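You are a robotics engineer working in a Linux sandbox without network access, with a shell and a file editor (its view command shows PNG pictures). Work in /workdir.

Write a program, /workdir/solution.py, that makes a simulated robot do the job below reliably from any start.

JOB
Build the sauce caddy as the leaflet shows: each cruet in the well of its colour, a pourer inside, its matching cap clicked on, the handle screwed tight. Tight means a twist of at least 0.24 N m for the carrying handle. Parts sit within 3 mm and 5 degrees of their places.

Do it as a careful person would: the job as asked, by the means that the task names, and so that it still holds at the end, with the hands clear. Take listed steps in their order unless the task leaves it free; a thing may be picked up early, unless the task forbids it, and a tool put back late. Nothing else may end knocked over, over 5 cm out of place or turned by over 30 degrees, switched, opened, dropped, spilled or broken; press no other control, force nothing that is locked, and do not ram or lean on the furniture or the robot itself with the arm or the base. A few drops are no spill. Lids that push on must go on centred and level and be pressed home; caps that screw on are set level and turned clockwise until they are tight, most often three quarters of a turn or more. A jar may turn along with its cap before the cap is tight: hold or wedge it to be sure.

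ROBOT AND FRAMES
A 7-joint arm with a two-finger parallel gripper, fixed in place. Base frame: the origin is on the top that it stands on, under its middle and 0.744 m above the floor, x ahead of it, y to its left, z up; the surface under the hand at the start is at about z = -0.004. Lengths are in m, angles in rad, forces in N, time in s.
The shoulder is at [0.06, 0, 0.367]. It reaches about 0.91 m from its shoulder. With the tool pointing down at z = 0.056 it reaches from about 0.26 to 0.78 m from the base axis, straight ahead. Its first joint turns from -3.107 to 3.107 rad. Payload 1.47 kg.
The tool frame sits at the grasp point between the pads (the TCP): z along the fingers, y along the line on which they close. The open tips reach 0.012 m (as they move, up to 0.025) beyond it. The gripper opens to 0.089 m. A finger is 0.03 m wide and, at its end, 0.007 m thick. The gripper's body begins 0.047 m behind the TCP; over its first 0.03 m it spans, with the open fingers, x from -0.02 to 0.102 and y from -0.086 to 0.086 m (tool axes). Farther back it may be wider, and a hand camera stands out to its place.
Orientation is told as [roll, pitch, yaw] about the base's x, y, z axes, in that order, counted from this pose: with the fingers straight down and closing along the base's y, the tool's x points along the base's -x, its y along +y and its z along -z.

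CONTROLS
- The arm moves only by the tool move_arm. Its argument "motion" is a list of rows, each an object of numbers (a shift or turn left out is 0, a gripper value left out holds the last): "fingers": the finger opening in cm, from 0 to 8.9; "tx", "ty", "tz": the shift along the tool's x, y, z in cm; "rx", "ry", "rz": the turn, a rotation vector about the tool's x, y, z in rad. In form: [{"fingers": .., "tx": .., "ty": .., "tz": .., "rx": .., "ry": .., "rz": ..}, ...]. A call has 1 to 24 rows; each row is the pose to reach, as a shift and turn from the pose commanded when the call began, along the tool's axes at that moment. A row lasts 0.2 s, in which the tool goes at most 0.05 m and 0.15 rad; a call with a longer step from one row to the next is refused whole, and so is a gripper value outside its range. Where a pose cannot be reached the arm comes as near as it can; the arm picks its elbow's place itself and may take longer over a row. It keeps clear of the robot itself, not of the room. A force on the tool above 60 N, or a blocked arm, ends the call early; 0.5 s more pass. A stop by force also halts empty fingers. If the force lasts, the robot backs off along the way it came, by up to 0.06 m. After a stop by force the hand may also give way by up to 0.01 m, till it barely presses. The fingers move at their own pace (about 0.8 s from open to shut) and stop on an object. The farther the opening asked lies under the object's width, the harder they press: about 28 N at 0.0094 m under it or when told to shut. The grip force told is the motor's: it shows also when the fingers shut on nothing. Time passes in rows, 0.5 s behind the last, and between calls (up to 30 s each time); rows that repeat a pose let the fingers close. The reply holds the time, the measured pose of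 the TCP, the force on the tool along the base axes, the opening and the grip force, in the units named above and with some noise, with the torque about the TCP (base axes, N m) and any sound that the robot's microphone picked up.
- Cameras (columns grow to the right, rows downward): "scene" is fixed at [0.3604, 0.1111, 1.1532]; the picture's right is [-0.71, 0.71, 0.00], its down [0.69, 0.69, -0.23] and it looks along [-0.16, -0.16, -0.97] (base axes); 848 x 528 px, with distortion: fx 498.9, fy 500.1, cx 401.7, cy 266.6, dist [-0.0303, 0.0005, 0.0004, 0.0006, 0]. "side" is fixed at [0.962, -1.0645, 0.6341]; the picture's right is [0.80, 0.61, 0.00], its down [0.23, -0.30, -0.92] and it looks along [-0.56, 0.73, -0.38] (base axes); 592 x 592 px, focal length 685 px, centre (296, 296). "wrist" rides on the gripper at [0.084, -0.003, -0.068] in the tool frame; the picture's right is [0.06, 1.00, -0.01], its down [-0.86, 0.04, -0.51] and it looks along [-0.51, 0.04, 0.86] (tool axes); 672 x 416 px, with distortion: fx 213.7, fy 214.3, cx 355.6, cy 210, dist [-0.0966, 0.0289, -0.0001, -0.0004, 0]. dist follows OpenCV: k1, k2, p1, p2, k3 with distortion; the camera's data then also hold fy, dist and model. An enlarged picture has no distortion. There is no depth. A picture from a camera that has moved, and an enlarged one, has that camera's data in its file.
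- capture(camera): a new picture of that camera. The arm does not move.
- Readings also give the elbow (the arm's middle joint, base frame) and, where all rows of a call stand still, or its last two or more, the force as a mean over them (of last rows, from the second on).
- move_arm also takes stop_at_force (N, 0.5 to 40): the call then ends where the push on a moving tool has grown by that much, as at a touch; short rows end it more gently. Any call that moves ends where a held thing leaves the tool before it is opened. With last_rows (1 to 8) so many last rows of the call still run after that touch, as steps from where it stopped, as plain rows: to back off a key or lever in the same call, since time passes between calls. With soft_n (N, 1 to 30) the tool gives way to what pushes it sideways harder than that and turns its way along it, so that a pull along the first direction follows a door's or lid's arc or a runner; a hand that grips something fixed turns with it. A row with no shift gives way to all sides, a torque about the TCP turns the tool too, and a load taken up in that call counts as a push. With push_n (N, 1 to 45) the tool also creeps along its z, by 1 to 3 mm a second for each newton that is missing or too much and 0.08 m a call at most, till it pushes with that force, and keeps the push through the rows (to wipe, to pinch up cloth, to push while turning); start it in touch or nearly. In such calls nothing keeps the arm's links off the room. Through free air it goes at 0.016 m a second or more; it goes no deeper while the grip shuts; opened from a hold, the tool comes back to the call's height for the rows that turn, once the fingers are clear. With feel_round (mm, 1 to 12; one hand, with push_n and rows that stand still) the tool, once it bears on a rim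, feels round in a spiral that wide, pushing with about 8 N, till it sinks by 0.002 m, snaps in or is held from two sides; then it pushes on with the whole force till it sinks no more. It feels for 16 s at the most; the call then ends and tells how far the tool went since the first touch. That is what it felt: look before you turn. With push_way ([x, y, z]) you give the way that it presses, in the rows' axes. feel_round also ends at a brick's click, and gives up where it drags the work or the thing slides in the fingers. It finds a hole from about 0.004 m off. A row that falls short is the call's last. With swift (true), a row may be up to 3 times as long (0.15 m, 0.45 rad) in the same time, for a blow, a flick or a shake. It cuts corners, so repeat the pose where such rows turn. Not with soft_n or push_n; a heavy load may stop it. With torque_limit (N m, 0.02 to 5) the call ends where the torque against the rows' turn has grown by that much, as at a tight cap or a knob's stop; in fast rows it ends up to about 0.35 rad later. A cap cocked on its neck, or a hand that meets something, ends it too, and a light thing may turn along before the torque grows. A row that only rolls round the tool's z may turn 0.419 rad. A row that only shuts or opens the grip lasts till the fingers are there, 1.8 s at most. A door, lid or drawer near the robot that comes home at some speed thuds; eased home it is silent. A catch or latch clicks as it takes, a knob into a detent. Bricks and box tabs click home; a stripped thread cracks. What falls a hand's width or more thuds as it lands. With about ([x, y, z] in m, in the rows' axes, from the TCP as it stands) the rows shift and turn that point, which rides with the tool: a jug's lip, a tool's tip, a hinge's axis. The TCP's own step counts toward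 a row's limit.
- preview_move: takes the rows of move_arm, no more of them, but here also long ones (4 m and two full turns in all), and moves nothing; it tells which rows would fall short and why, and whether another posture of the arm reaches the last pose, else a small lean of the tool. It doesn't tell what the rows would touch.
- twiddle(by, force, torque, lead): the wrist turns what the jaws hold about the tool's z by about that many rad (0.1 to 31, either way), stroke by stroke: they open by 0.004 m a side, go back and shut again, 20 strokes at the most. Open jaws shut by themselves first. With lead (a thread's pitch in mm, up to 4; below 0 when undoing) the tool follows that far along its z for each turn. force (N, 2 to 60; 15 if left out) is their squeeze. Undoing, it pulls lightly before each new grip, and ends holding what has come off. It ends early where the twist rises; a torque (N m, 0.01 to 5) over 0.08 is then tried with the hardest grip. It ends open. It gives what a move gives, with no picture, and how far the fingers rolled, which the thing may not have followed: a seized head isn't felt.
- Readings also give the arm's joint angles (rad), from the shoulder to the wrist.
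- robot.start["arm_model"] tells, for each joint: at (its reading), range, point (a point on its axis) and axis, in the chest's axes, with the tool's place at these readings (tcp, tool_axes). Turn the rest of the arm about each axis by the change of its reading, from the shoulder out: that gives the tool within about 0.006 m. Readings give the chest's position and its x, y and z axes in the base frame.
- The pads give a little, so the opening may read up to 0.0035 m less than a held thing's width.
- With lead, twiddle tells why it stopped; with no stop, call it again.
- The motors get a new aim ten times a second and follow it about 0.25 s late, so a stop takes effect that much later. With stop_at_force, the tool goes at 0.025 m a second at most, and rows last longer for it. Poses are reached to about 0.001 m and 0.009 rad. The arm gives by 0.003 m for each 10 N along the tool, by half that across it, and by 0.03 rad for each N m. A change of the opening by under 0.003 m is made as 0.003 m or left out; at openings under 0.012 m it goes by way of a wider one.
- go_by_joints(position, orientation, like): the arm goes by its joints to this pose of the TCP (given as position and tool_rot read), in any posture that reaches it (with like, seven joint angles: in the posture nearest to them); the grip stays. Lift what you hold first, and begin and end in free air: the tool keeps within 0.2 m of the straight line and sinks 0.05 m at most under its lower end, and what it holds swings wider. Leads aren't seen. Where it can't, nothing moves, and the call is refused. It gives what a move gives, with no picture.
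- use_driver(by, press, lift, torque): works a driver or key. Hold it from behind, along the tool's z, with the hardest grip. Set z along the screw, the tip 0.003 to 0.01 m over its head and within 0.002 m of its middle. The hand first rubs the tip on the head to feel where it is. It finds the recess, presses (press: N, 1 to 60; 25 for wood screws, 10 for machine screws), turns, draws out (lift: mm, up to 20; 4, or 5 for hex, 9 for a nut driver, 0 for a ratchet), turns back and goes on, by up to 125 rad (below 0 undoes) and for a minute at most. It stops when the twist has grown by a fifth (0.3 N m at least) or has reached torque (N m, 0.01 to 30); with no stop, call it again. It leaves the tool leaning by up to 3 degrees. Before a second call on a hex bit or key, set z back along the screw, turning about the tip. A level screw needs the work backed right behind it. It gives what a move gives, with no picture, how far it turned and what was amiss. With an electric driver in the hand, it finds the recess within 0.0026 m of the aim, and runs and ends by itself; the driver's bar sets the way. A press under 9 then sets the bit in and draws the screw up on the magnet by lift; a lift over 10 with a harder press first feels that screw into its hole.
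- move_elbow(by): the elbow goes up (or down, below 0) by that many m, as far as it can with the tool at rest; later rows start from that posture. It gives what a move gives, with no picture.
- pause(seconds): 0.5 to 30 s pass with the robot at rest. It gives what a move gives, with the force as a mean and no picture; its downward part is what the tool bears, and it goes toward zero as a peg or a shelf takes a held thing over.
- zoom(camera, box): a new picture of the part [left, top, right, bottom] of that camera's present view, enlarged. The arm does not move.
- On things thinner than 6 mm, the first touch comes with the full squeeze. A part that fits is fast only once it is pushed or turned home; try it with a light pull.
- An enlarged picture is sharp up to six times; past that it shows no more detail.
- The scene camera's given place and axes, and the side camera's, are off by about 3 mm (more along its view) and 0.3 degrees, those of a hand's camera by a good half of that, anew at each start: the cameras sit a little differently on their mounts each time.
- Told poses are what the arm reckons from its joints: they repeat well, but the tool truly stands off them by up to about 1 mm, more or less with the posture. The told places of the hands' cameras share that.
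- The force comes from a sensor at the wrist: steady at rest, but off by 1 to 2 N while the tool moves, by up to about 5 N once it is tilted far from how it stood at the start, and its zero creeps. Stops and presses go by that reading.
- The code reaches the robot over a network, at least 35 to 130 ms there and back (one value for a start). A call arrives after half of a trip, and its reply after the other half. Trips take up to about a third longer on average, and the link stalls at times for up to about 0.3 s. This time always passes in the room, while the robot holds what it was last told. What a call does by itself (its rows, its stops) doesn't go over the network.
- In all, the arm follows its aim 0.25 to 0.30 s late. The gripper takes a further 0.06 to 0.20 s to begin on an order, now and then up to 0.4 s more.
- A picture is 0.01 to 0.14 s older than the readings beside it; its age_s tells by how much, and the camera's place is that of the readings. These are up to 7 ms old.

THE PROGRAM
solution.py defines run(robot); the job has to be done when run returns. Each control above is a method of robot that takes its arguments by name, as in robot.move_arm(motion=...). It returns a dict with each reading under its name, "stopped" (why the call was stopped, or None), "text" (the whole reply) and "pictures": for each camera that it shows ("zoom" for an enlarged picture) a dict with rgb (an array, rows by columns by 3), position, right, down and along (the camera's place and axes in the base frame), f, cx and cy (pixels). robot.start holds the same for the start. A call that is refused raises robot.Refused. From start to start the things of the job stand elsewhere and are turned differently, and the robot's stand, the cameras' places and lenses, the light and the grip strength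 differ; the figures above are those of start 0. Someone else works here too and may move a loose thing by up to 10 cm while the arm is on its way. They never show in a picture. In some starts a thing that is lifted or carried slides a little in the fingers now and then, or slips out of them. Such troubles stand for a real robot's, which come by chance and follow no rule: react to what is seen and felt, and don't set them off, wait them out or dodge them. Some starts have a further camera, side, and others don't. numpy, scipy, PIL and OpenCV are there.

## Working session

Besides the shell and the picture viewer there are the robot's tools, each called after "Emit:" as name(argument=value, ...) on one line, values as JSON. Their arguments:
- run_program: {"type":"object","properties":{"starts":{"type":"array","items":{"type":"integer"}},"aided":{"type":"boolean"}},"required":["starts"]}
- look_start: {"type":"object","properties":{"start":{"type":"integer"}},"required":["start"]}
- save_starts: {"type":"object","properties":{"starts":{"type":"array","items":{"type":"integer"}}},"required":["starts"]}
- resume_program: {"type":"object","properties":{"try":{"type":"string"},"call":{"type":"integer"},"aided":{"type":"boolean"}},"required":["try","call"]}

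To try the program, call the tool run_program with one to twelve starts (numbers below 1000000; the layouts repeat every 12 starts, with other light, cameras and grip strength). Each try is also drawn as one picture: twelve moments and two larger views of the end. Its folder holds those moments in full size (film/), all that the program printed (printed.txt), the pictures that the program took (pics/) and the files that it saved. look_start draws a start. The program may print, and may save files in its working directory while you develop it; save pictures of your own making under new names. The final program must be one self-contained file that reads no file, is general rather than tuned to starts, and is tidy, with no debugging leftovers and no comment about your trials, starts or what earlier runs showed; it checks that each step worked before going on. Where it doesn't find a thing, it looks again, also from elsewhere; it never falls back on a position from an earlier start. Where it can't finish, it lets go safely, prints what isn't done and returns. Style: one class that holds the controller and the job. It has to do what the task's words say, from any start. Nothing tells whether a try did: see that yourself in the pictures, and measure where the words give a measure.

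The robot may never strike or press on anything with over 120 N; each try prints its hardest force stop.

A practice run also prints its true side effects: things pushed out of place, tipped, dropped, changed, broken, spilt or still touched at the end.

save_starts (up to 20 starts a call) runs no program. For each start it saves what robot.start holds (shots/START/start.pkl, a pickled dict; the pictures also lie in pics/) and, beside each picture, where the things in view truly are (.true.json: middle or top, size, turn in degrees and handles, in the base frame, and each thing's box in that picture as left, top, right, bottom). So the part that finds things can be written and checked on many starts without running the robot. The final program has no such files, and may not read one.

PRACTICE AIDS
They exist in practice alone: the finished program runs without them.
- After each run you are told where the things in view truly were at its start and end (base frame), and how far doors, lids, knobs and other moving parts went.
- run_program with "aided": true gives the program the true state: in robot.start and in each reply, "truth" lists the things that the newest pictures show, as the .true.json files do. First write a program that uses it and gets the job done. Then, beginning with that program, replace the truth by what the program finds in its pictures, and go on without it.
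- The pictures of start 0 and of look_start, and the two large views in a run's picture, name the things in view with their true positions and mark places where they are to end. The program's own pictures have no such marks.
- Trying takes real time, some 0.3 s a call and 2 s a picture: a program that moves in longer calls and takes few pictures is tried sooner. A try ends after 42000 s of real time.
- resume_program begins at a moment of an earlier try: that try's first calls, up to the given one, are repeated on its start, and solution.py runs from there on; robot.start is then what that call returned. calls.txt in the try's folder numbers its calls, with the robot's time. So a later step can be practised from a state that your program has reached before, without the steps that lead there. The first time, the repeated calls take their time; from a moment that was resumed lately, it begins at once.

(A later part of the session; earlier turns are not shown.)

```bash
cd /workdir && cat src/10_head.py src/20_arm.py
```

```text
"""Builds the sauce caddy: sleeve, cruets, guard, handle, pourers and caps, in the leaflet's order.

Every part is a set of turned solids whose edges are fitted to enlarged pictures of the wrist
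camera. Poses are 4 x 4 matrices in the base frame; a part's origin is the middle of its foot.
"""
import itertools
import re
from types import SimpleNamespace

import cv2
import numpy as np
from scipy import ndimage
from scipy.optimize import linear_sum_assignment
from scipy.spatial import ConvexHull, cKDTree
from scipy.spatial.transform import Rotation

COLOURS = ("green", "red", "yellow", "black", "white")
FIFTH = 2 * np.pi / 5

# The kit's proportions in mm; its true size is measured. A solid has an outer wall and a bore,
# both as (radius, height) from the foot up, and the circles that show as edges (rims).
WELL_CIRCLE = 58.0
WELLS = [(WELL_CIRCLE * np.cos(k * FIFTH), WELL_CIRCLE * np.sin(k * FIFTH)) for k in range(5)]
SHAPES = {
    "base": [dict(wall=[(88.5, 0), (88.5, 16.8), (87.4, 18.7)], rims=[(87.8, 18.4)]),
             dict(wall=[(4, 18.7), (4, 72.5), (2.8, 74)], rims=[(2.8, 74)])]
            + [dict(at=at, wall=[(26.3, 18.7), (26.3, 25.9)], bore=[(21.8, 18.7), (21.8, 24.6), (23.2, 25.9)],
                    rims=[(26.3, 18.8), (26.3, 25.9), (21.8, 18.8), (21.8, 24.6)]) for at in WELLS],
    "guard": [dict(wall=[(11, 0), (11, 16)], bore=[(4.5, 0), (4.5, 16)], rims=[(10.9, 16), (4.5, 16)])]
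             + [dict(at=at, wall=[(26.8, 0), (26.8, 5.1)], bore=[(23, 0), (23, 5.1)],
                     rims=[(26.8, 5.1), (23, 5.1)]) for at in WELLS],
    "sleeve": [dict(wall=[(9, 0), (9, 25.5), (8.5, 26)], bore=[(4.65, 0), (4.65, 24.8), (5.7, 26)],
                    rims=[(9, 0.8), (8.8, 25.8), (4.65, 24.8)])],
    "cruet": [dict(wall=[(20, 0), (21, 1.5), (21, 46.5), (19.9, 50), (11.8, 60), (11.8, 76)],
                   bore=[(8.2, 20), (8.2, 74.7), (9.4, 76)],
                   rims=[(20.9, 1.4), (11.7, 75.7), (8.2, 74.7)])],
    "pourer": [dict(wall=[(7.7, 0), (7.7, 10), (11.4, 10), (11.4, 18), (4.8, 18), (2.9, 29)],
                    rims=[(7.7, 1), (11.4, 10), (11.4, 18), (4.8, 18), (2.9, 29), (1.4, 29)])],
    "cap": [dict(wall=[(16, 0), (16, 31.5), (14.5, 33)], bore=[(13, 0), (12.3, 1), (12.3, 30)],
                 rims=[(16, 0.3), (12.3, 1), (15.8, 31.7)])],
    "handle": [dict(wall=[(14, 0), (14, 4), (8, 9), (8, 62), (10, 62), (16.8, 70), (16.8, 82), (11.7, 90)],
                    bore=[(5, 0), (4.3, 1), (4.3, 20)], rims=[(14, 0), (14, 4), (10, 62), (11.7, 90)])],
}
# The ways a part can rest on the table: its axis' tilt in degrees, and the height (mm) of its plainest edges.
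RESTS = {
    "base": [(0, 24)],
    "guard": [(0, 5)],
    "sleeve": [(0, 25.5), (90, 9)],
    "cruet": [(0, 75.3), (90, 21)],
    "pourer": [(0, 18), (68, 10), (90, 11), (128, 8)],
    "cap": [(0, 32), (90, 16), (180, 32.5)],
    "handle": [(87.5, 15), (0, 90), (180, 90)],
}
# Paint against the table beside it: redness, yellowness and lightness, as logarithms of ratios.
PAINTS = {"green": (-0.4, 0.15, -0.45), "red": (0.65, 0.45, -0.45), "yellow": (0.17, 0.95, -0.15),
          "black": (0.0, 0.05, -0.75), "white": (0.0, 0.07, 0.25)}
# Heights in mm over a part's foot: where it is gripped (and how wide it is there) and how low the fingertips go.
# seat is the height of its foot in the finished caddy; from entry above that it can touch what it goes onto,
# and from guided above it, it may be let go. span (m) is how much a picture of it takes in.
HANDLING = {
    "sleeve": SimpleNamespace(grip=17, width=18, tips=8, seat=18, entry=56, guided=25, span=0.085),
    "cruet": SimpleNamespace(grip=38, width=42, tips=28, seat=18, entry=7, guided=3.5, span=0.12),
    "guard": SimpleNamespace(grip=12, width=22, tips=6.5, seat=44, entry=30, guided=10, span=0.2),
    "handle": SimpleNamespace(grip=76, width=32.5, tips=62, seat=60, entry=14, guided=9, span=0.14),
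    "pourer": SimpleNamespace(grip=14, width=22.8, tips=7, seat=84, entry=10, guided=6, span=0.085),
    "cap": SimpleNamespace(grip=23, width=32, tips=14, seat=86, entry=27, guided=4, span=0.085),
}
STEPS = ([("sleeve", None)] + [("cruet", colour) for colour in COLOURS] + [("guard", None), ("handle", None)]
         + [("pourer", colour) for colour in COLOURS] + [("cap", colour) for colour in COLOURS])
# The least score of a fit that is believed.
PLAIN = {"base": 0.38, "guard": 0.55, "sleeve": 0.5, "cruet": 0.45, "pourer": 0.5, "cap": 0.5, "handle": 0.45}

SHOULDER, SHOULDER_HEIGHT = np.array([0.06, 0.0]), 0.367
UPPER_ARM, FOREARM, ELBOW_CROOK = 0.298, 0.351, 0.177
SWAY = 0.15  # how far the upper arm may lean back
FINGERS_DOWN = np.diag([-1.0, 1.0, -1.0, 1.0])
UP = np.array([0.0, 0.0, 1.0])
LOOKOUT_HEIGHT = 0.35
WIDEST = 0.089
SIDEWAYS_GIVE = 0.0002  # m for each newton
TWISTS = np.linspace(-2.85, 2.85, 39)
DETOUR = 12.0  # the awkwardness from which it pays to set a part down and grip it anew
FACET = np.pi / 4  # the handle's head has eight sides
STROKE, WOUND_BACK = 4 * FACET, -2.0
TIGHT = 0.24  # N m
# A finger's stretches: from and to how far behind its tip, and how thick.
FINGER = ((0, 0.017, 0.007), (0.017, 0.04, 0.0115), (0.04, 0.054, 0.018), (0.054, 0.067, 0.028))
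CORNERS = np.array([(x, y, z) for x in (0, 1) for y in (0, 1) for z in (0, 1)])


class CaddyBuilder:
    """The arm's controller, its eyes and the job."""

    def __init__(self, robot):
        self.robot = robot
        self.parts, self.base, self.wells = [], None, {}
        self.held = self.grip = None
        self.snapped, self.sprung, self.knocks = False, np.zeros(3), 0
        self.read(robot.start)
        self.mount_fix, self.scale, self.table = np.eye(4), 1.0, -0.004
        self.first_view = self.view_of(robot.start["pictures"]["wrist"])
        self.overviews, self.table_tints, self.work_area, self.roomy_places = [], None, None, None
        self.tried = []

    # ------------------------------------------------------------------ geometry

    @staticmethod
    def frame(shift=(0, 0, 0), turn=(0, 0, 0)):
        pose = np.eye(4)
        pose[:3, :3] = cv2.Rodrigues(np.array(turn, float))[0]
        pose[:3, 3] = shift
        return pose

    @staticmethod
    def apply(pose, points):
        return np.asarray(points) @ pose[:3, :3].T + pose[:3, 3]

    @staticmethod
    def wrap(angle, period=2 * np.pi):
        return (angle + period / 2) % period - period / 2

    @staticmethod
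    def bearing(position):
        return np.arctan2(position[1] - SHOULDER[1], position[0] - SHOULDER[0])

    def tool_pose(self, position, twist, lean=0.0):
        """At twist 0 the camera is on the side away from the robot; a lean above 0 raises the camera."""
        yaw = self.bearing(position) + np.pi - twist
        return self.frame(position, yaw * UP) @ FINGERS_DOWN @ self.frame(turn=(0, lean, 0))

    def stance(self, pose):
        """A tool pose as x, y, z, twist and lean."""
        twist = self.wrap(self.bearing(pose[:3, 3]) + np.pi - np.arctan2(-pose[0, 1], pose[1, 1]))
        return np.array([*pose[:3, 3], twist, np.arctan2(pose[2, 0], -pose[2, 2])])

    @staticmethod
    def wrist_radius(stance):
        """About how far the wrist is from the shoulder, as seen from above."""
        x, y, _, twist, lean = stance
        return np.hypot(x - SHOULDER[0], y - SHOULDER[1]) - 0.25 * np.sin(lean) * np.cos(twist)

    @staticmethod
    def arm_shape(stance):
        """How far the forearm's end is from the shoulder, and how far the upper arm leans back behind it."""
        x, y, z, twist, lean = stance
        axis = np.array([np.sin(lean) * np.cos(twist), np.sin(lean) * np.sin(twist), -np.cos(lean)])
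        wrist = np.array([np.hypot(x - SHOULDER[0], y - SHOULDER[1]), 0 * z, z - SHOULDER_HEIGHT]) - 0.247 * axis
        to_elbow = np.array([-wrist[0], -wrist[1], UPPER_ARM - wrist[2]])
        offset = to_elbow - axis * (to_elbow * axis).sum(0)
        end = wrist + 0.076 * offset / np.linalg.norm(offset, axis=0)
        reach = np.linalg.norm(end, axis=0)
        spread = np.arccos(np.clip((UPPER_ARM ** 2 + reach ** 2 - FOREARM ** 2) / (2 * UPPER_ARM * reach), -1, 1))
        return reach, -UPPER_ARM * np.cos(np.minimum(np.arcsin(end[2] / reach) + spread + ELBOW_CROOK, np.pi))

    def kept_out(self, stances, least_radii=0.0):
        """Stances moved away from the shoulder until the upper arm stays out of the unseen room behind it."""
        outward = np.zeros_like(stances)
        outward[:, :2] = (stances[:, :2] - SHOULDER) / np.linalg.norm(stances[:, :2] - SHOULDER, axis=1)[:, None]
        shifts = np.maximum(least_radii - self.wrist_radius(stances.T), 0) + np.arange(0, 0.3, 0.003)[:, None]
        options = stances + shifts[..., None] * outward
        return options[(self.arm_shape(options.T)[1] < SWAY).argmax(1), np.arange(len(stances))]

    def raised(self, pose, by):
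        return self.frame(by * UP) @ pose

    def backed(self, pose, by):
        return pose @ self.frame(-by * UP)

    # ------------------------------------------------------------------ the arm

    def read(self, reply):
        """Takes in the readings; a part that has left the fingers interrupts whatever was under way."""
        self.reply, self.gap = reply, reply["grip_width"]
        self.joints, self.force = np.array(reply["joint angles"]), np.array(reply["contact_force"])
        self.knocks += "leant on" in reply["text"]
        self.snapped |= bool(re.search(r"heard:.*(snap|click)", reply["text"]))
        turn = Rotation.from_euler("xyz", reply["tool_rot"]).as_rotvec()
        self.tool = self.frame(reply["position"], turn) @ FINGERS_DOWN
        if self.held:
            part = self.held
            part.pose = self.tool @ self.grip
            if self.gap < self.width(part.kind, self.grip) - 0.007:
                self.held, part.lost = None, True
                part.pose = self.resting(part.kind, self.middle(part))
                raise InterruptedError(f"the {part.kind} slipped out of the fingers")

    def rows(self, poses, opening=None):
        rows, turn = [], np.zeros(3)
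        for step in np.linalg.inv(self.tool) @ np.array(poses):
            short = Rotation.from_matrix(step[:3, :3]).as_rotvec()
            long = short * (1 - 2 * np.pi / max(np.linalg.norm(short), 1e-9))
            turn = short if np.linalg.norm(short - turn) < np.pi else long
            values = np.r_[100 * step[:3, 3], turn].round(6).tolist()
            rows.append(dict(zip(("tx", "ty", "tz", "rx", "ry", "rz"), values)))
            if opening is not None:
                rows[-1]["fingers"] = round(100 * float(np.clip(opening, 0, WIDEST)), 3)
        return rows

    def follow(self, poses, opening=None, **options):
        """Moves through the poses, one a row, and tells whether the tool got to the last."""
        for first in range(0, len(poses), 24):
            batch = poses[first:first + 24]
            self.read(self.robot.move_arm(motion=self.rows(batch, opening), **options))
            if self.reply["stopped"] or np.linalg.norm((self.tool - batch[-1])[:3] * [0.1, 0.1, 0.1, 1]) > 0.007:
                return False
        return True

    def path(self, start, goal, step=0.045):
        """Poses a row apart between two stances.

        The hand stands straight while it twists, which keeps the wrist from flipping over,
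        and its line bends to keep the wrist off the shoulder.
        """
        straightened = np.array([1, 1, 1, 1, np.clip(1.5 - 3 * abs(goal[3] - start[3]), 0, 1)])
        stances = np.linspace(start * straightened, goal * straightened, 120)
        radii = np.linspace(self.wrist_radius(start), self.wrist_radius(goal), 120)
        stances = np.vstack([start, self.kept_out(stances, np.minimum(radii, 0.21 + 0.36 * stances[:, 2])),
                             self.kept_out(goal[None])])
        steps = np.diff(stances, axis=0)
        turns = np.hypot(np.diff(self.bearing(stances.T)) - steps[:, 3], steps[:, 4]) / np.clip(3 * step, 0.06, 0.13)
        gone = np.r_[0, np.cumsum(np.maximum(np.linalg.norm(steps[:, :3], axis=1) / step, turns))]
        marks = np.linspace(0, gone[-1], int(gone[-1]) + 2)[1:]
        stances = np.column_stack([np.interp(marks, gone, column) for column in stances.T])
        return [self.tool_pose(stance[:3], *stance[3:]) for stance in stances]

    def move(self, goal, step=0.045, opening=None, **options):
        return self.follow(self.path(self.stance(self.tool), self.stance(goal), step), opening, **options)

    def go(self, goal, step=0.045, opening=None, **options):
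        """A move that has to arrive."""
        if not self.move(goal, step, opening, **options):
            self.follow([self.tool] * 3)
            self.blocked()

    def blocked(self):
        """Interrupts the work, and counts heavily against taking the same way again."""
        self.tried += self.tried[-1:] * 15
        raise InterruptedError("the hand did not get where it was sent")

    def roll(self, by, step=0.4, **options):
        """Turns the hand about its own axis, clockwise as seen from behind it."""
        angles = np.linspace(0, by, int(abs(by) / step) + 2)[1:]
        return self.follow([self.tool @ self.frame(turn=angle * UP) for angle in angles], **options)

    def set_fingers(self, opening):
        self.follow([self.tool], opening)

    def press(self, force):
        """Bears straight down in small steps, until the force is reached or something snaps in or gives way."""
        start = self.tool[:3, 3]
        while self.force[2] < force and not self.snapped and start[2] - self.tool[2, 3] < 0.005:
            goal = self.frame([*(start - self.tool[:3, 3] + SIDEWAYS_GIVE * self.force)[:2], -0.002]) @ self.tool
            if not self.follow([goal]) or self.sprung[2] < -0.03:
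                break
            self.sprung += (goal - self.tool)[:3, 3]

    def ease_off(self):
        """Takes back what the arm has given in pressing, so that it doesn't spring when it comes free."""
        sprung, self.sprung = self.sprung, np.zeros(3)
        if sprung.any():
            self.follow([self.frame(-sprung) @ self.tool])

    def route(self, goal):
        """Up, across and down, no higher than it takes to pass over what stands in the way."""
        points, boxes, floor = self.obstacles(self.held), self.hand_boxes(WIDEST), 0.105
        if self.held:
            load = self.apply(np.linalg.inv(self.tool), self.surface(self.held))
            boxes = np.r_[self.hand_boxes(self.gap), [[load.min(0), load.max(0)]]]
            floor = 0.02 + max(self.length(part.kind) for part in self.parts[1:] if part.seat is None)
        hanging = -min((self.corners(boxes) @ pose[2, :3]).min() for pose in (self.tool, goal))
        start, goal = self.stance(self.tool), self.stance(goal)
        for height in self.table + hanging + np.arange(min(floor, 0.105), 0.2, 0.015):
            begin, end = self.kept_out(np.array([[x, y, max(height, z), *turn] for x, y, z, *turn in (start, goal)]))
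            room = self.clearance(self.path(begin, end, 0.02), boxes, points)
            if room.min() > 0.01 and room[2:-3].min(initial=1) > 0.02:
                break
        return [self.path(start, begin), self.path(begin, end, 0.024 if self.held else 0.045), self.path(end, goal)]

    def reachable(self, poses):
        keep = np.unique(np.linspace(0, len(poses) - 1, 24).round().astype(int))
        reply = self.robot.preview_move(motion=self.rows([poses[k] for k in keep]))
        return not re.search(r"would fall short: row", reply["text"])

    def cruise(self, poses, opening=None, **options):
        """Follows poses through free air, keeping the posture, and tells whether the tool got to the last."""
        stances = np.array([self.stance(pose) for pose in poses]).T
        swing = np.cumsum(abs(np.diff(self.bearing(stances))) + 0.25 * abs(self.wrap(np.diff(stances[3]))))
        marks = np.linspace(0, swing.max(initial=0), int(swing.max(initial=0) / 0.5) + 2)[1:-1]
        for stretch in np.split(np.array(poses), np.unique(np.searchsorted(swing, marks)) + 1):
            start = self.stance(self.tool)
            if not self.follow(stretch, opening, **options):
                self.follow(self.path(self.stance(self.tool), start, 0.02)[:2])
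                return False
            self.keep_posture()
        return True

    def travel(self, goal, opening=None):
        """Goes over the work to a pose, feeling its way if something unknown may stand there."""
        self.unflip()
        up, across, down = self.route(goal)
        care = {"stop_at_force": 12} if self.doubt(goal[None], self.hand_boxes(self.gap))[0] > 3 else {}
        if abs(up[-1] - self.tool).max() > 0.005:
            self.go(up[-1], 0.03)
        if not self.cruise(across, opening, **care):
            self.blocked()
        if abs(down[-1] - across[-1]).max() > 0.005:
            self.go(down[-1], 0.03, **care)

    def get_ready(self):
        """Brings the hand ahead of the robot, high up, with the wrist untwisted."""
        start = self.stance(self.tool)
        start[3] = self.joints[6] + self.wrap(start[3] - self.joints[6])
        high = np.r_[start[:2], LOOKOUT_HEIGHT, start[3:]]
        self.cruise(self.path(start, high) + self.path(high, np.array([0.39, 0, LOOKOUT_HEIGHT, 0, 0])), WIDEST)

    def change_posture(self, like):
        """Takes the posture nearest to some joint angles, with the tool where it is."""
        try:
            self.read(self.robot.go_by_joints(position=list(self.reply["position"]),
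                                              orientation=list(self.reply["tool_rot"]), like=list(map(float, like))))
        except self.robot.Refused:
            pass

    def keep_posture(self):
        """Swings the elbow, which wanders sideways as the hand moves, back over the line to the wrist."""
        swing = np.inf
        while 0.28 < abs(self.joints[2]) < abs(swing) - 0.1:
            swing = self.joints[2]
            self.change_posture(self.joints + np.clip(swing, -0.45, 0.45) * np.array([1, 0, -1, 0, 0, 0, 0]))

    def unflip(self):
        """Turns the wrist back, high over a roomy place, if it has flipped over."""
        if abs(self.joints[4]) > np.pi / 2 and self.joints[5] < -0.2:
            start = self.stance(self.tool)
            high, place = np.r_[start[:2], max(start[2], 0.25), start[3:]], self.roomy_place(start)
            if self.cruise(self.path(start, high) + self.path(high, np.r_[place, LOOKOUT_HEIGHT, start[3], 0])):
                self.change_posture([self.bearing(place), -0.4, 0, 2.4, 0, 1.2, start[3]])

    # ------------------------------------------------------------------ room for the hand

    @staticmethod
    def tip_reach(gap):
        """How far the fingertips, which swing on links, reach beyond the tool's origin."""
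        return np.sqrt(0.055 ** 2 - (gap / 2 - 0.0085) ** 2) - 0.03

    def finger_boxes(self, gap):
        """The fingers with their links, and the palm, as boxes (low and high corner in the tool's frame)."""
        tip = self.tip_reach(gap)
        finger = np.array([[(-0.015, gap / 2, tip - far), (0.015, gap / 2 + thick, tip - near)]
                           for near, far, thick in FINGER])
        return np.sort(np.r_[finger, finger * [1, -1, 1], [[(-0.02, -0.045, -0.085), (0.03, 0.045, -0.047)]]], axis=1)

    def hand_boxes(self, gap):
        """The fingers, followed by the bulky boxes: the outer links, the camera, the gripper's body and the wrist."""
        bulge = 0.054 + 0.36 * gap
        return np.r_[self.finger_boxes(gap),
                     [[(-0.018, -bulge, -0.085), (0.018, bulge, self.tip_reach(gap) - 0.066)],
                      [(0.02, -0.032, -0.11), (0.112, 0.032, -0.044)],
                      [(-0.055, -0.05, -0.17), (0.07, 0.05, -0.072)],
                      [(-0.055, -0.055, -0.3), (0.055, 0.055, -0.17)]]]

    @staticmethod
    def corners(boxes):
        return (boxes[:, :1] + CORNERS * (boxes[:, 1:] - boxes[:, :1])).reshape(-1, 3)

    def surface(self, part):
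        """Points spread over a part's outside."""
        points = []
        for solid in SHAPES[part.kind]:
            wall, (x, y) = np.array(solid["wall"]), solid.get("at", (0, 0))
            between = np.arange(wall[0, 1] + 8, wall[-1, 1], 10)
            for radius, height in [*wall, *zip(np.interp(between, wall[:, 1], wall[:, 0]), between)]:
                angle = np.linspace(0, 2 * np.pi, 6 + int(radius / 2), endpoint=False)
                points.append(np.column_stack([x + radius * np.cos(angle), y + radius * np.sin(angle),
                                               np.full_like(angle, height)]))
        return self.apply(part.pose, np.vstack(points) * self.scale * 1e-3)

    def obstacles(self, but=None):
        return np.vstack([self.surface(part) for part in self.parts if part is not but])

    @staticmethod
    def clearance(poses, boxes, points):
        """For each tool pose, how far the boxes stay from the points (below 0: how deep they cut in)."""
        middles, halves = boxes.mean(1), (boxes[:, 1] - boxes[:, 0]) / 2
        low, high = boxes.min((0, 1)) - 0.04, boxes.max((0, 1)) + 0.04
        least = []
        for pose in poses:
            local = (points - pose[:3, 3]) @ pose[:3, :3]
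            outside = abs(local[((local > low) & (local < high)).all(1), None] - middles) - halves
            distances = np.linalg.norm(np.maximum(outside, 0), axis=2) + np.minimum(outside.max(2), 0)
            least.append(distances.min(initial=0.04))
        return np.array(least)

    def beyond_work_area(self, points):
        return (points[..., :2] @ self.work_area[:, :2].T + self.work_area[:, 2]).max(-1)

    def seen_free(self, points):
        """Which of a (rows, columns, 3) array of points have bare table behind them in some overview."""
        return np.any([self.in_sight(view, points) & (self.sample(view.bare, self.project(view, points)) > 0.5)
                       for view in self.overviews], axis=0)

    def roomy_place(self, near):
        return self.roomy_places[np.linalg.norm(self.roomy_places - near[:2], axis=1).argmin()]

    def doubt(self, poses, boxes):
        """For each tool pose, how far the hand goes where walls or foreign things might stand."""
        corners = self.corners(boxes) @ np.swapaxes(poses[:, :3, :3], 1, 2) + poses[:, None, :3, 3]
        heights, bulky = corners[..., 2] - self.table, np.arange(8 * len(boxes)) >= 8 * len(boxes) - 32
        beyond = self.beyond_work_area(corners)
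        unknown = (beyond > 0) | (np.linalg.norm(corners[..., :2] - SHOULDER, axis=2) < 0.2)
        unseen = ~self.seen_free(corners) & np.where(bulky, heights < 0.2, unknown & (heights < 0.03))
        weights = 0.25 + 3 * unknown * np.maximum(1 - heights / 0.08, 0)
        return ((weights * unseen).sum(1) + 40 * np.maximum(beyond[:, bulky].max(1) - 0.05, 0)
                + np.where((heights < np.where(bulky, 0.008, 0.001)).any(1), np.inf, 0))

    def strain(self, poses):
        """For each tool pose, how much the arm has to fold up, stretch or twist."""
        stances = np.array([self.stance(pose) for pose in poses]).T
        twist, lean = stances[3:]
        reach = self.arm_shape(stances)[0]
        outward = np.sin(lean) * np.cos(twist) - self.wrist_radius(stances)
        folded, stretched, twisted = np.maximum(0.2 - reach, 0), np.maximum(reach - 0.6, 0), abs(twist) - 2.4
        return (60 * folded + 100 * np.maximum(folded - 0.03, 0) + 60 * stretched + 15 * np.maximum(outward, 0)
                + 4 * abs(lean) + 0.05 * abs(twist) + np.where(twisted > 0.5, np.inf, 2 * np.maximum(twisted, 0)))

    def awkwardness(self, poses, opening, part, back):
        """What speaks against each tool pose at a part; back(pose, by) gives the way out of it."""
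        poses, boxes, points = np.array(poses), self.hand_boxes(opening), self.obstacles(part)
        cost = self.doubt(poses, boxes) + self.strain(poses)
        for pose in self.tried:
            cost += self.likeness(poses, pose)
        sway = self.arm_shape(np.array([self.stance(back(pose, 0.04)) for pose in poses]).T)[1]
        cost += np.where(sway > SWAY, np.inf, 60 * np.maximum(sway - SWAY + 0.05, 0))
        possible = np.isfinite(cost)
        room = np.min([self.clearance([back(pose, by) for pose in poses[possible]], boxes, points)
                       for by in (0, 0.03, 0.06)], axis=0)
        cost[possible] += np.where(room < 0.001, np.inf, 5 * np.maximum(1 - room / 0.02, 0) ** 2)
        return cost

    @staticmethod
    def likeness(poses, pose):
        return np.exp(-(((poses - pose) * [1, 1, 1, 20]) ** 2).sum((1, 2)) / 0.3)

    def best_pose(self, poses, cost, back, hover):
        """The index of the cheapest tool pose that the arm can reach, coming from hover (m) away."""
        self.unflip()
        poses, cost = np.array(poses), np.array(cost)
        for _ in range(25):
            best = cost.argmin()
            if not np.isfinite(cost[best]):
                break
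            over = back(poses[best], hover)
            way = sum(self.route(over), []) + self.path(self.stance(over), self.stance(poses[best]), 0.02)
            if self.reachable(way):
                self.tried.append(poses[best])
                return best
            cost += 1.5 * self.likeness(poses, poses[best])
            cost[best] = np.inf
        return None
```

```bash
cd /workdir && cat src/50_job.py
```

```text
    # ------------------------------------------------------------------ keeping track of parts

    @staticmethod
    def by_ends(grip):
        return abs(grip[1, 2]) > 0.5

    def width(self, kind, grip=FINGERS_DOWN):
        """How far apart a part holds the fingers."""
        return self.length(kind) if self.by_ends(grip) else HANDLING[kind].width * self.scale * 1e-3

    def opening(self, kind, grip):
        return min(self.width(kind, grip) + 0.018, WIDEST)

    def look_at(self, part):
        return self.look(self.middle(part), 0.22 if part is self.base else HANDLING[part.kind].span)

    def note_pose(self, part, pose):
        """Takes over a measured pose; what sits on the base goes with it."""
        part.pose, part.lost = pose, False
        for rider in self.parts:
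            if rider.seat is not None:
                rider.pose = self.base.pose @ rider.seat

    def spun(self, part, most):
        """A part's pose and, where it would look different, its poses turned by up to most about the vertical."""
        if len(SHAPES[part.kind]) == 1 and abs(part.pose[2, 2]) > 0.9:
            return [part.pose]
        middle = self.middle(part)
        return [self.frame(middle, turn * UP) @ self.frame(-middle) @ part.pose
                for turn in np.linspace(-most, most, 2 * round(most / 0.05) + 1)]

    def confirm(self, part, search=0.012):
        """Measures a part where it should be; if it isn't there, it counts as lost."""
        view = self.look_at(part)
        if part is self.base:
            part.pose[2, 3] = self.table
        for most in (0.05, 0.45):
            seen = max((self.fit(view, self.posed(part, start), search, rise=0.001, others=self.others(part),
                                 tilt=0.02 * (abs(start[2, 2]) < 0.999)) for start in self.spun(part, most)),
                       key=lambda fit: fit.score)
            if seen.score > PLAIN[part.kind] + 0.1:
                break
        if seen.score < PLAIN[part.kind] - (0.1 if part is self.base else 0.02):
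            part.lost = True
            raise InterruptedError(f"the {part.kind} is not where it was")
        self.note_pose(part, seen.pose)

    @staticmethod
    def posed(part, pose):
        return SimpleNamespace(**{**vars(part), "pose": pose})

    def others(self, part):
        return [other for other in self.parts if other is not part and not other.lost]

    def may_be(self, part, seen):
        """Whether a sighting can be the part: on a free piece of the table, and of its colour."""
        loose = [other for other in self.others(part) if other.seat is None and other is not self.held]
        if any(self.overlap(seen, other) for other in loose if (other.kind == "guard") == (part.kind == "guard")):
            return False
        return part.paint is None or seen.paint is None or part is min(
            [part] + [other for other in loose if other.kind == part.kind],
            key=lambda other: np.linalg.norm(other.paint - seen.paint))

    def visit(self, viewpoint, opening=None):
        """Goes to a pose that can be done without, and tells whether the hand got there."""
        try:
            self.travel(viewpoint, opening)
        except InterruptedError as upset:
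            self.recover(upset)
            return False
        return True

    def inspect(self, part, place):
        """Looks at a place closely from several sides, and tells whether the part is there, in whatever pose."""
        place, views, others = np.r_[place[:2], self.table + self.length(part.kind) / 2], [], self.others(part)
        for twists in np.array_split(TWISTS * (-1 if self.stance(self.tool)[3] > 0 else 1), 4):
            poses = [self.backed(self.tool_pose(place, twist, lean), back) for twist in twists[2:-2]
                     for lean in (0, -0.3, 0.3) for back in (0.1, 0.14, 0.2)]
            cost = self.awkwardness(poses, self.gap, part, self.raised) + [10 * pose[2, 3] for pose in poses]
            best = self.best_pose(poses, np.where(cost < 15, cost, np.inf), self.raised, 0.0)
            if best is not None and self.visit(poses[best]):
                views.append(self.look(place, HANDLING[part.kind].span + 0.03))
        seen = self.sightings(views, part.kind, RESTS[part.kind], place, 0.035, 2, others)
        for other in seen[:4]:
            if abs(other.pose[2, 2]) < 0.1:
                about = self.frame(self.middle(other), np.pi * UP) @ self.frame(-self.middle(other))
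                seen.append(self.appraise(views, self.posed(other, about @ other.pose), others))
        seen = [other for other in seen if other.score > PLAIN[part.kind] + 0.03 and self.may_be(part, other)]
        if seen:
            chance = 0.55 * max(other.weights.mean() for other in seen)
            best = max(seen, key=lambda other: (other.weights - chance).sum())
            self.note_pose(part, best.pose)
            part.paint = best.paint if part.paint is None else part.paint
        return bool(seen)

    def promising_spots(self, hints, near=None):
        """The places of the sightings that are worth a close look, best first."""
        spots = [self.middle(hint) for hint in hints]
        merits = [np.average([hint.score, 0.35], weights=[len(hint.weights), 40]) - PLAIN[hint.kind]
                  - max(self.beyond_work_area(spot), 0) - (0 if near is None else 0.15 * np.linalg.norm(spot - near))
                  - (np.linalg.norm(spot[:2] - SHOULDER) < 0.12) for hint, spot in zip(hints, spots)]
        return [spots[k] for k in np.argsort(merits)[::-1] if merits[k] > -0.17]

    def search(self, part, nearby=True):
        """Looks for a lost part, first round its last place and then all over the table."""
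        around, places = np.r_[self.middle(part)[:2], self.table + 0.02], self.roomy_places
        bearings, radii = self.bearing(places.T), np.linalg.norm(places - SHOULDER, axis=1)
        outposts = places[[(bearings + radii).argmax(), (radii - bearings).argmax(), radii.argmax()]]
        stations = [(self.roomy_place(around), 0.2), (self.roomy_place(around), 0.45)] * nearby + [
            (place, 0.9) for place in sorted(outposts, key=lambda place: np.linalg.norm(place - self.tool[:2, 3]))]
        inspected = []
        for place, radius in stations:
            views = []
            for twist in np.array([2.4, 0.8, -0.8, -2.4]) * (1 if self.stance(self.tool)[3] > 0 else -1):
                self.visit(self.tool_pose([*place, min(0.2 + radius / 5, 0.33)], twist), None if self.held else WIDEST)
                views += [self.look(around, 0.3)] if radius < 0.3 else self.look_wide()
            self.map_bare_table(views)
            hints = self.sightings(views, part.kind, RESTS[part.kind], around, radius, 6, self.others(part))
            hints, tries = [hint for hint in hints if self.may_be(part, hint)], len(inspected) + 3
            views.clear()
            if part is self.base and hints and hints[0].score > PLAIN["base"]:
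                misfits = [np.linalg.norm(np.roll(hints[0].paint, -k, axis=0) - part.paint) for k in range(5)]
                self.note_pose(part, hints[0].pose @ self.frame(turn=np.argmin(misfits) * FIFTH * UP))
                return
            for spot in [] if part is self.base else self.promising_spots(hints, around if nearby else None):
                if len(inspected) < tries and all(np.linalg.norm((spot - other)[:2]) > 0.025 for other in inspected):
                    inspected.append(spot)
                    if self.inspect(part, spot):
                        return
        raise RuntimeError(f"the {part.kind} was not found")

    # ------------------------------------------------------------------ picking up

    def grips(self, part):
        """Tool poses in which the fingers can close on a part, grouped by how it then sits in the hand."""
        spec, unit, axis = HANDLING[part.kind], self.scale * 1e-3, part.pose[:3, 2]
        point, middle = self.apply(part.pose, spec.grip * unit * UP), self.middle(part)
        lowest = self.surface(part)[:, 2].min() + 0.0025
        if axis[2] > 0.9:
            lowest = part.pose[2, 3] + spec.tips * unit
            leans = (0,) if part.kind == "guard" else (0, 0.2, -0.2, 0.4, -0.4, 0.6)
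            ways = [(point, TWISTS, lean, 0.009 * np.clip(2 * lean, -1, 1)) for lean in leans]
        elif axis[2] < -0.9:
            ways = [(middle, TWISTS, 0.95, 0.007), (middle, TWISTS, -0.45, -0.002)]
        else:
            along = self.bearing(point) - np.arctan2(axis[1], axis[0])
            across = self.bearing(middle) - np.arctan2(axis[1], axis[0]) + np.array([-0.5, 0.5]) * np.pi
            ways = [(point, [along + turn], lean, aside) for turn, aside in ((0, 0.004), (np.pi, -0.004))
                    for lean in (-0.45, -0.35, -0.2, -0.1, 0, 0.2, 0.45, 0.8)]
            if self.length(part.kind) < WIDEST - 0.005:
                ways += [(middle, across, lean, aside) for lean in (-0.4, 0, 0.3, 0.6) for aside in (0, 0.008, -0.008)]
        groups = []
        for spot, twists, lean, aside in ways:
            poses = [self.tool_pose(spot, twist, lean) for twist in twists]
            depth = min(0.014, (spot[2] - lowest - 0.015 * abs(np.sin(lean)) + aside * np.sin(lean)) / np.cos(lean))
            reach = self.tip_reach(self.width(part.kind, np.linalg.inv(poses[0]) @ part.pose))
            if depth > 0.002:
                groups.append([pose @ self.frame((aside, 0, depth - reach)) for pose in poses])
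        return groups

    def onward_cost(self, part, grip, seat):
        """What it takes to get a part from a grip to its seat, if need be by way of the table."""
        return min(self.seatings(part, grip, seat)[1].min(), DETOUR + 8 * self.setting_lean(part, grip)[1]
                   + 2 * abs(self.upright_lean(grip)))

    def pickings(self, part, resting, seat):
        """The tool poses that grip a part in a resting pose, and what each costs until it is in its seat."""
        groups, costs = self.grips(self.posed(part, resting)), []
        for poses in groups:
            grip = np.linalg.inv(poses[0]) @ resting
            costs.append(self.awkwardness(poses, self.opening(part.kind, grip), part, self.backed))
            if np.isfinite(costs[-1].min()):
                costs[-1] += self.onward_cost(part, grip, seat)
        return sum(groups, []), np.concatenate(costs)

    def pick(self, part, seat):
        """Takes a part up in a grip that suits its seat, looking at it twice on the way."""
        poses, cost = self.pickings(part, part.pose, seat)
        best = self.best_pose(poses, cost, self.backed, 0.1)
        if best is None:
            raise RuntimeError(f"the {part.kind} is out of reach")
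        grip = np.linalg.inv(poses[best]) @ part.pose
        opening = self.opening(part.kind, grip)
        clear = self.tip_reach(opening) - self.surface(self.posed(part, grip))[:, 2].min()
        self.travel(self.backed(poses[best], 0.1), opening)
        self.confirm(part)
        self.go(self.backed(part.pose @ np.linalg.inv(grip), clear + 0.015), 0.02, opening, stop_at_force=6)
        self.confirm(part, 0.004)
        self.go(part.pose @ np.linalg.inv(grip), 0.01, stop_at_force=6)
        self.grasp(part, self.width(part.kind, grip))
        self.held, self.grip = part, np.linalg.inv(self.tool) @ part.pose
        self.grip[1, 3] = grip[1, 3]
        self.go(self.raised(self.tool, 0.02), 0.01)
        self.go(self.backed(self.tool, 0.04), 0.02)
        self.check_grip(self.look_at(part))

    def grasp(self, part, width):
        self.set_fingers(width - 0.01)
        if abs(self.gap + 0.001 - width) > 0.005:
            self.set_fingers(max(self.gap, width) + 0.015)
            raise InterruptedError(f"the fingers missed the {part.kind}")

    def check_grip(self, view):
        """Measures how the part sits between the fingers, where it may have slid, swung or spun."""
        part, fits = self.held, []
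        pad = self.apply(part.pose, HANDLING[part.kind].grip * self.scale * 1e-3 * UP)
        upsets = np.array([self.frame(pad - slide * UP, swing * self.tool[:3, 1]) @ self.frame(-pad)
                           for swing in np.arange(-0.3, 0.31, 0.03) for slide in np.arange(-0.002, 0.016, 0.0007)])
        for start in self.spun(part, 0.3 * (part.kind == "guard")):
            fits += [self.fit(view, self.posed(part, start), 0.002, rise=0.002, tilt=0.03, trials=trials, level=0.0005)
                     for trials in (start[None], upsets @ start)]
        seen = max(fits, key=lambda fit: fit.score)
        if seen.score > PLAIN[part.kind]:
            part.pose, self.grip = seen.pose, np.linalg.inv(self.tool) @ seen.pose

    def let_go(self, spare):
        self.held = None
        self.ease_off()
        self.set_fingers(self.gap + spare)

    # ------------------------------------------------------------------ putting down

    def upright_lean(self, grip):
        """The tool's lean at which a part in this grip is upright."""
        return np.pi if self.by_ends(grip) else np.arctan2(grip[0, 2], -grip[2, 2])

    def holding_at(self, grip, foot, twist, lean=None):
        """The tool pose that has a gripped part's foot at a point; without a lean the part is upright."""
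        pose = self.tool_pose(foot, twist, self.upright_lean(grip) if lean is None else lean)
        return self.frame(foot - (pose @ grip)[:3, 3]) @ pose

    def setting_lean(self, part, grip):
        """The lean at which to set a part on the table, and the tilt at which it will rest: 0 if it can stand."""
        if self.by_ends(grip):
            return 0.0, np.pi / 2
        slack = 0.0 if part.kind in ("handle", "guard") else 0.28
        upright, tilt = self.upright_lean(grip), 0.0
        if not -0.45 - slack < upright < 1.25 + slack / 2:
            tilt = np.radians(min((tilt for tilt, _ in RESTS[part.kind] if tilt), default=0))
        level = upright - np.sign(upright) * tilt
        return np.clip(np.clip(level, -0.35, 0.8), level - slack, level + slack), tilt

    def set_down(self, seat=None):
        """Sets the held part on a free piece of the table, from where it can be taken in a grip that suits a seat."""
        part = self.held
        lean, tilt = self.setting_lean(part, self.grip)
        spots = np.column_stack([self.roomy_places, np.full(len(self.roomy_places), self.table)])
        room = np.linalg.norm(self.obstacles(part)[:, :2] - spots[:, None, :2], axis=2).min(1)
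        room *= self.seen_free(spots[:, None] + (CORNERS - 0.5) * [0.03, 0.03, 0]).mean(1)
        options = [(spot, twist) for spot in spots[np.argsort(-room)[:6 if tilt else 12]]
                   for twist in TWISTS[::6 if tilt else 2]]

        def touching(spot, twist):
            pose = self.holding_at(self.grip, spot, twist, lean)
            points = self.surface(self.posed(part, pose @ self.grip))
            fingers = self.apply(pose, self.corners(self.finger_boxes(self.gap)))
            return self.frame(spot - [*points[:, :2].mean(0), min(*points[:, 2], *fingers[:, 2] - 0.002)]) @ pose

        def settled(pose):
            return self.resting(part.kind, self.middle(self.posed(part, pose)), np.arctan2(*pose[1::-1, 2]), tilt)

        poses = [touching(*option) for option in options]
        cost = self.awkwardness(poses, self.gap + 0.025, part, self.raised)
        if tilt and seat is not None:
            cost += [min(50, self.pickings(part, settled(pose @ self.grip), seat)[1].min()) for pose in poses]
        best = self.best_pose(poses, cost, self.raised, 0.06)
        if best is None:
            raise RuntimeError(f"there is no room to set the {part.kind} down")
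        self.travel(self.raised(poses[best], 0.06))
        self.check_grip(self.look_at(part))
        self.go(self.raised(touching(*options[best]), 0.015), 0.02, stop_at_force=6)
        self.move(self.raised(self.tool, -0.022), 0.002, stop_at_force=4)
        self.let_go(0.025)
        part.pose, part.lost = settled(part.pose), True
        self.go(self.raised(self.tool, 0.06), 0.02)

    def seat_of(self, kind, colour):
        """Where a part belongs, in the frame of the caddy's base."""
        return self.frame(np.array([*self.wells.get(colour, (0, 0)), HANDLING[kind].seat]) * self.scale * 1e-3)

    def guard_skew(self, pose):
        turn = self.base.pose[:3, :3].T @ pose[:3, :3]
        return self.wrap(np.arctan2(turn[1, 0], turn[0, 0]), FIFTH)

    def seatings(self, part, grip, seat):
        """The tool poses that have a gripped part in its seat, and what speaks against each."""
        foot, twists = (self.base.pose @ seat)[:3, 3], TWISTS
        if part.kind == "guard":
            twists = self.guard_skew(self.holding_at(grip, foot, 0) @ grip) + FIFTH * np.arange(-2, 3)
        poses = [self.holding_at(grip, foot, twist) for twist in twists]
        if not -0.55 < self.upright_lean(grip) < (1.3 if part.kind == "handle" else 0.75):
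            return poses, np.full(len(poses), np.inf)
        return poses, self.awkwardness(poses, self.width(part.kind) + 0.012, part, self.raised)

    def aim(self, seat):
        """Measures the caddy and the grip from just over a seat, and gives the tool pose that seats the part."""
        part = self.held
        self.confirm(self.base)
        foot = (self.base.pose @ seat)[:3, 3]
        twist = self.stance(self.frame(foot - self.tool[:3, 3]) @ self.tool)[3]
        below = [other for other in self.parts if other.kind in ("cruet", "pourer") and other.seat is not None
                 and np.linalg.norm((other.seat - seat)[:2, 3]) < 0.005]
        view = self.look((self.middle(part) + foot) / 2, 0.1) if below else self.look_at(part)
        self.check_grip(view)
        if below:
            seen = self.fit(view, max(below, key=lambda other: other.seat[2, 3]), 0.002, others=self.parts)
            if seen.score > PLAIN[seen.kind]:
                foot[:2] = seen.pose[:2, 3]
        if part.kind == "guard":
            twist += self.guard_skew(self.holding_at(self.grip, foot, twist) @ self.grip)
        return self.holding_at(self.grip, foot, twist)

    def insert(self, seat, may_detour):
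        """Lowers the held part into its seat and tells whether it did; from a poor grip it only sets it down."""
        part, unit = self.held, self.scale * 1e-3
        spec = HANDLING[part.kind]
        hover = max(spec.entry + 25, 120 - spec.seat) * unit
        poses, cost = self.seatings(part, self.grip, seat)
        cost += [0.05 * abs(self.stance(pose) - self.stance(self.tool))[3] for pose in poses]
        best = self.best_pose(poses, np.where(may_detour & (cost > DETOUR + 2), np.inf, cost), self.raised, hover)
        if best is None:
            self.set_down(seat)
            self.inspect(part, self.middle(part))
            return False
        self.travel(self.raised(poses[best], hover))
        pose = self.aim(seat)
        self.go(self.raised(pose, hover - 0.008), 0.01)
        self.go(self.raised(pose, (spec.entry + 4) * unit), 0.02, stop_at_force=6)
        for force in (5, 8):
            self.move(self.raised(pose, -0.008), 0.003, stop_at_force=force)
            self.log("SHORT", part.kind, (self.tool - pose)[:3, 3] * 1e3)
            if self.tool[2, 3] - pose[2, 3] < -0.0065:
                raise InterruptedError(f"the {part.kind} met no seat")
            if self.tool[2, 3] - pose[2, 3] < min(spec.guided, 9) * unit:
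                return True
        if self.tool[2, 3] - pose[2, 3] > spec.guided * unit:
            self.follow([self.tool] * 3, push_n=10, feel_round=4, push_way=(-self.tool[2, :3]).tolist())
            self.log("FELT", part.kind, (self.tool - pose)[:3, 3] * 1e3)
        if self.tool[2, 3] - pose[2, 3] > spec.guided * unit and not self.snapped:
            raise InterruptedError(f"the {part.kind} did not go in")
        return True

    def check_seated(self, part, seat, proud=0.0):
        """Makes sure by eye that a part sits in its seat, or at most proud (m) over it."""
        self.confirm(self.base)
        part.pose = self.base.pose @ seat
        lifts = np.array([self.frame(by * UP) for by in np.arange(-0.002, 0.012 + proud, 0.0007)])
        view = self.look_at(part)
        seen = max((self.fit(view, self.posed(part, start), 0.0015, rise=0.002, tilt=0.02, level=0.001,
                             others=self.others(part), trials=trials)
                    for start in self.spun(part, 0.04) for trials in (start[None], None, lifts @ start)),
                   key=lambda fit: fit.score)
        self.log("SEATED", part.kind, seen.score, (seen.pose - part.pose)[:3, 3] * 1e3, np.arccos(seen.pose[2, 2]))
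        if seen.score < PLAIN[part.kind] - 0.15:
            part.lost = True
            raise InterruptedError(f"the {part.kind} is not in its seat")
        if seen.pose[2, 3] - part.pose[2, 3] > proud + 0.004 or seen.pose[2, 2] < np.cos(0.12):
            part.pose = seen.pose
            raise InterruptedError(f"the {part.kind} sits proud or askew")
        part.seat = seat

    # ------------------------------------------------------------------ fastening

    def screw_tight(self, handle):
        """Turns the handle down its post, stroke by stroke, until it is tight."""
        width, pushes = self.width("handle"), itertools.cycle((9, 9, 16, 3))
        height = (HANDLING["handle"].tips + 4) * self.scale * 1e-3 + self.tip_reach(width)
        self.travel(self.tool_pose(handle.pose[:3, 3] + (height + 0.05) * UP, WOUND_BACK), width + 0.02)
        for _ in range(20):
            self.confirm(self.base)
            pose = self.tool_pose(handle.pose[:3, 3] + height * UP, self.stance(self.tool)[3])
            self.go(self.raised(pose, 0.035), 0.02, stop_at_force=8)
            self.go(pose, 0.02, stop_at_force=8)
            self.grasp(handle, width)
            tight = not self.roll(STROKE, 0.066, push_n=3, torque_limit=0.1) and self.tighten(next(pushes))
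            self.let_go(0.02)
            self.go(self.raised(self.tool, 0.05), 0.02)
            if tight:
                self.check_seated(handle, handle.seat)
                return
            self.roll(FACET * round((WOUND_BACK - self.joints[6]) / FACET))
        raise RuntimeError("the handle did not get tight")

    def tighten(self, push):
        """Pins the caddy to the table by its handle, turns on slowly and tells whether the twist came up."""
        twists, lowest = [0.0, 0.0], self.tool[2, 3] - 0.008
        while len(twists) < 42 and self.joints[6] < 3.0 and self.tool[2, 3] > lowest:
            self.press(push)
            self.roll(0.025)
            twists.append(self.reply["moment"][2])
            if np.median(twists[-3:]) > 1.5 * TIGHT:
                return True
            if len(twists) > 16 and max(twists[-14:]) < 0.5 * TIGHT:
                break
        return sum(twist > 1.2 * TIGHT for twist in twists) >= 4

    def click_on(self, top):
        """Presses on a cap's top with the shut fingertips."""
        twist, lean = self.stance(self.tool)[3:]
        pose = self.tool_pose(top, twist, lean) @ self.frame((np.clip(0.1 * lean, -0.012, 0.012), 0, -self.tip_reach(0)))
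        self.go(self.raised(self.tool, 0.04), 0.02)
        self.set_fingers(0.0)
        self.go(self.raised(pose, 0.012), 0.02)
        self.move(self.raised(pose, -0.008), 0.003, stop_at_force=4)
        self.press(50)
        self.ease_off()

    # ------------------------------------------------------------------ the job

    def install(self, kind, colour):
        """Does one step of the leaflet; after an upset it backs off, looks for what is lost and tries again."""
        seat = self.seat_of(kind, colour)
        part = min((part for part in self.parts if part.kind == kind and part.seat is None
                    and part.colour in (None, colour)),
                   key=lambda part: np.linalg.norm((part.pose - self.base.pose)[:2, 3]))
        self.tried, self.snapped = [], False
        for attempt in range(10):
            try:
                for other in self.parts:
                    if other.lost:
                        self.search(other)
                if part.seat is None and not self.put_in(part, seat, attempt < 3):
                    continue
                if kind == "handle":
                    self.screw_tight(part)
                return
            except InterruptedError as upset:
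                self.recover(upset)
        raise RuntimeError(f"the {kind} could not be put in")

    def put_in(self, part, seat, may_detour):
        """Brings a part to its seat and tells whether it got there, rather than only to a better spot."""
        if not self.held:
            self.pick(part, seat)
        if not self.insert(seat, may_detour):
            return False
        put = part.pose
        if part.kind == "cap":
            self.press(46)
        self.let_go(0.012)
        part.pose = put
        if part.kind == "cap" and not self.snapped:
            self.click_on(self.apply(put, self.length("cap") * UP))
        if self.stance(self.tool)[4] > 0.8:
            self.go(self.backed(self.tool, 0.04), 0.02)
        self.go(self.raised(self.tool, max(0.06, self.table + 0.16 - self.tool[2, 3])), 0.02)
        self.check_seated(part, seat, 0.007 * (part.kind == "handle"))
        if part.kind == "cap" and not self.snapped:
            part.seat = None
            raise InterruptedError("the cap did not click")
        return True

    def recover(self, upset):
        print(f"Trying again: {upset}.")
        self.back_off()
        if self.knocks > 2:
            raise RuntimeError("the arm keeps meeting something") from upset

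    def back_off(self):
        """Lifts the hand clear of the work."""
        try:
            self.move(self.raised(self.tool, np.clip(self.table + 0.24 - self.tool[2, 3], 0, 0.07)), 0.02)
        except InterruptedError as upset:
            print(f"While backing off, {upset}.")

    def give_up(self):
        """Leaves what the hand holds on the table, or else on whatever is under it."""
        try:
            if self.held:
                self.back_off()
                self.set_down()
        except (RuntimeError, InterruptedError, self.robot.Refused):
            if self.held:
                self.held = None
                self.move(self.raised(self.tool, self.table + 0.03 - self.tool[2, 3]), 0.01, stop_at_force=4)
                self.let_go(0.02)

    def build(self):
        to_do = list(STEPS)
        try:
            self.get_ready()
            self.measure_base()
            self.find_parts()
            while to_do:
                self.install(*to_do[0])
                to_do.pop(0)
            print("The caddy is built.")
        except (RuntimeError, InterruptedError, self.robot.Refused) as trouble:
            self.give_up()
            print(f"Stopped: {trouble}. Not done:", ", ".join(f"{colour or 'the'} {kind}" for kind, colour in to_do))
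        self.back_off()


def run(robot):
    CaddyBuilder(robot).build()
```

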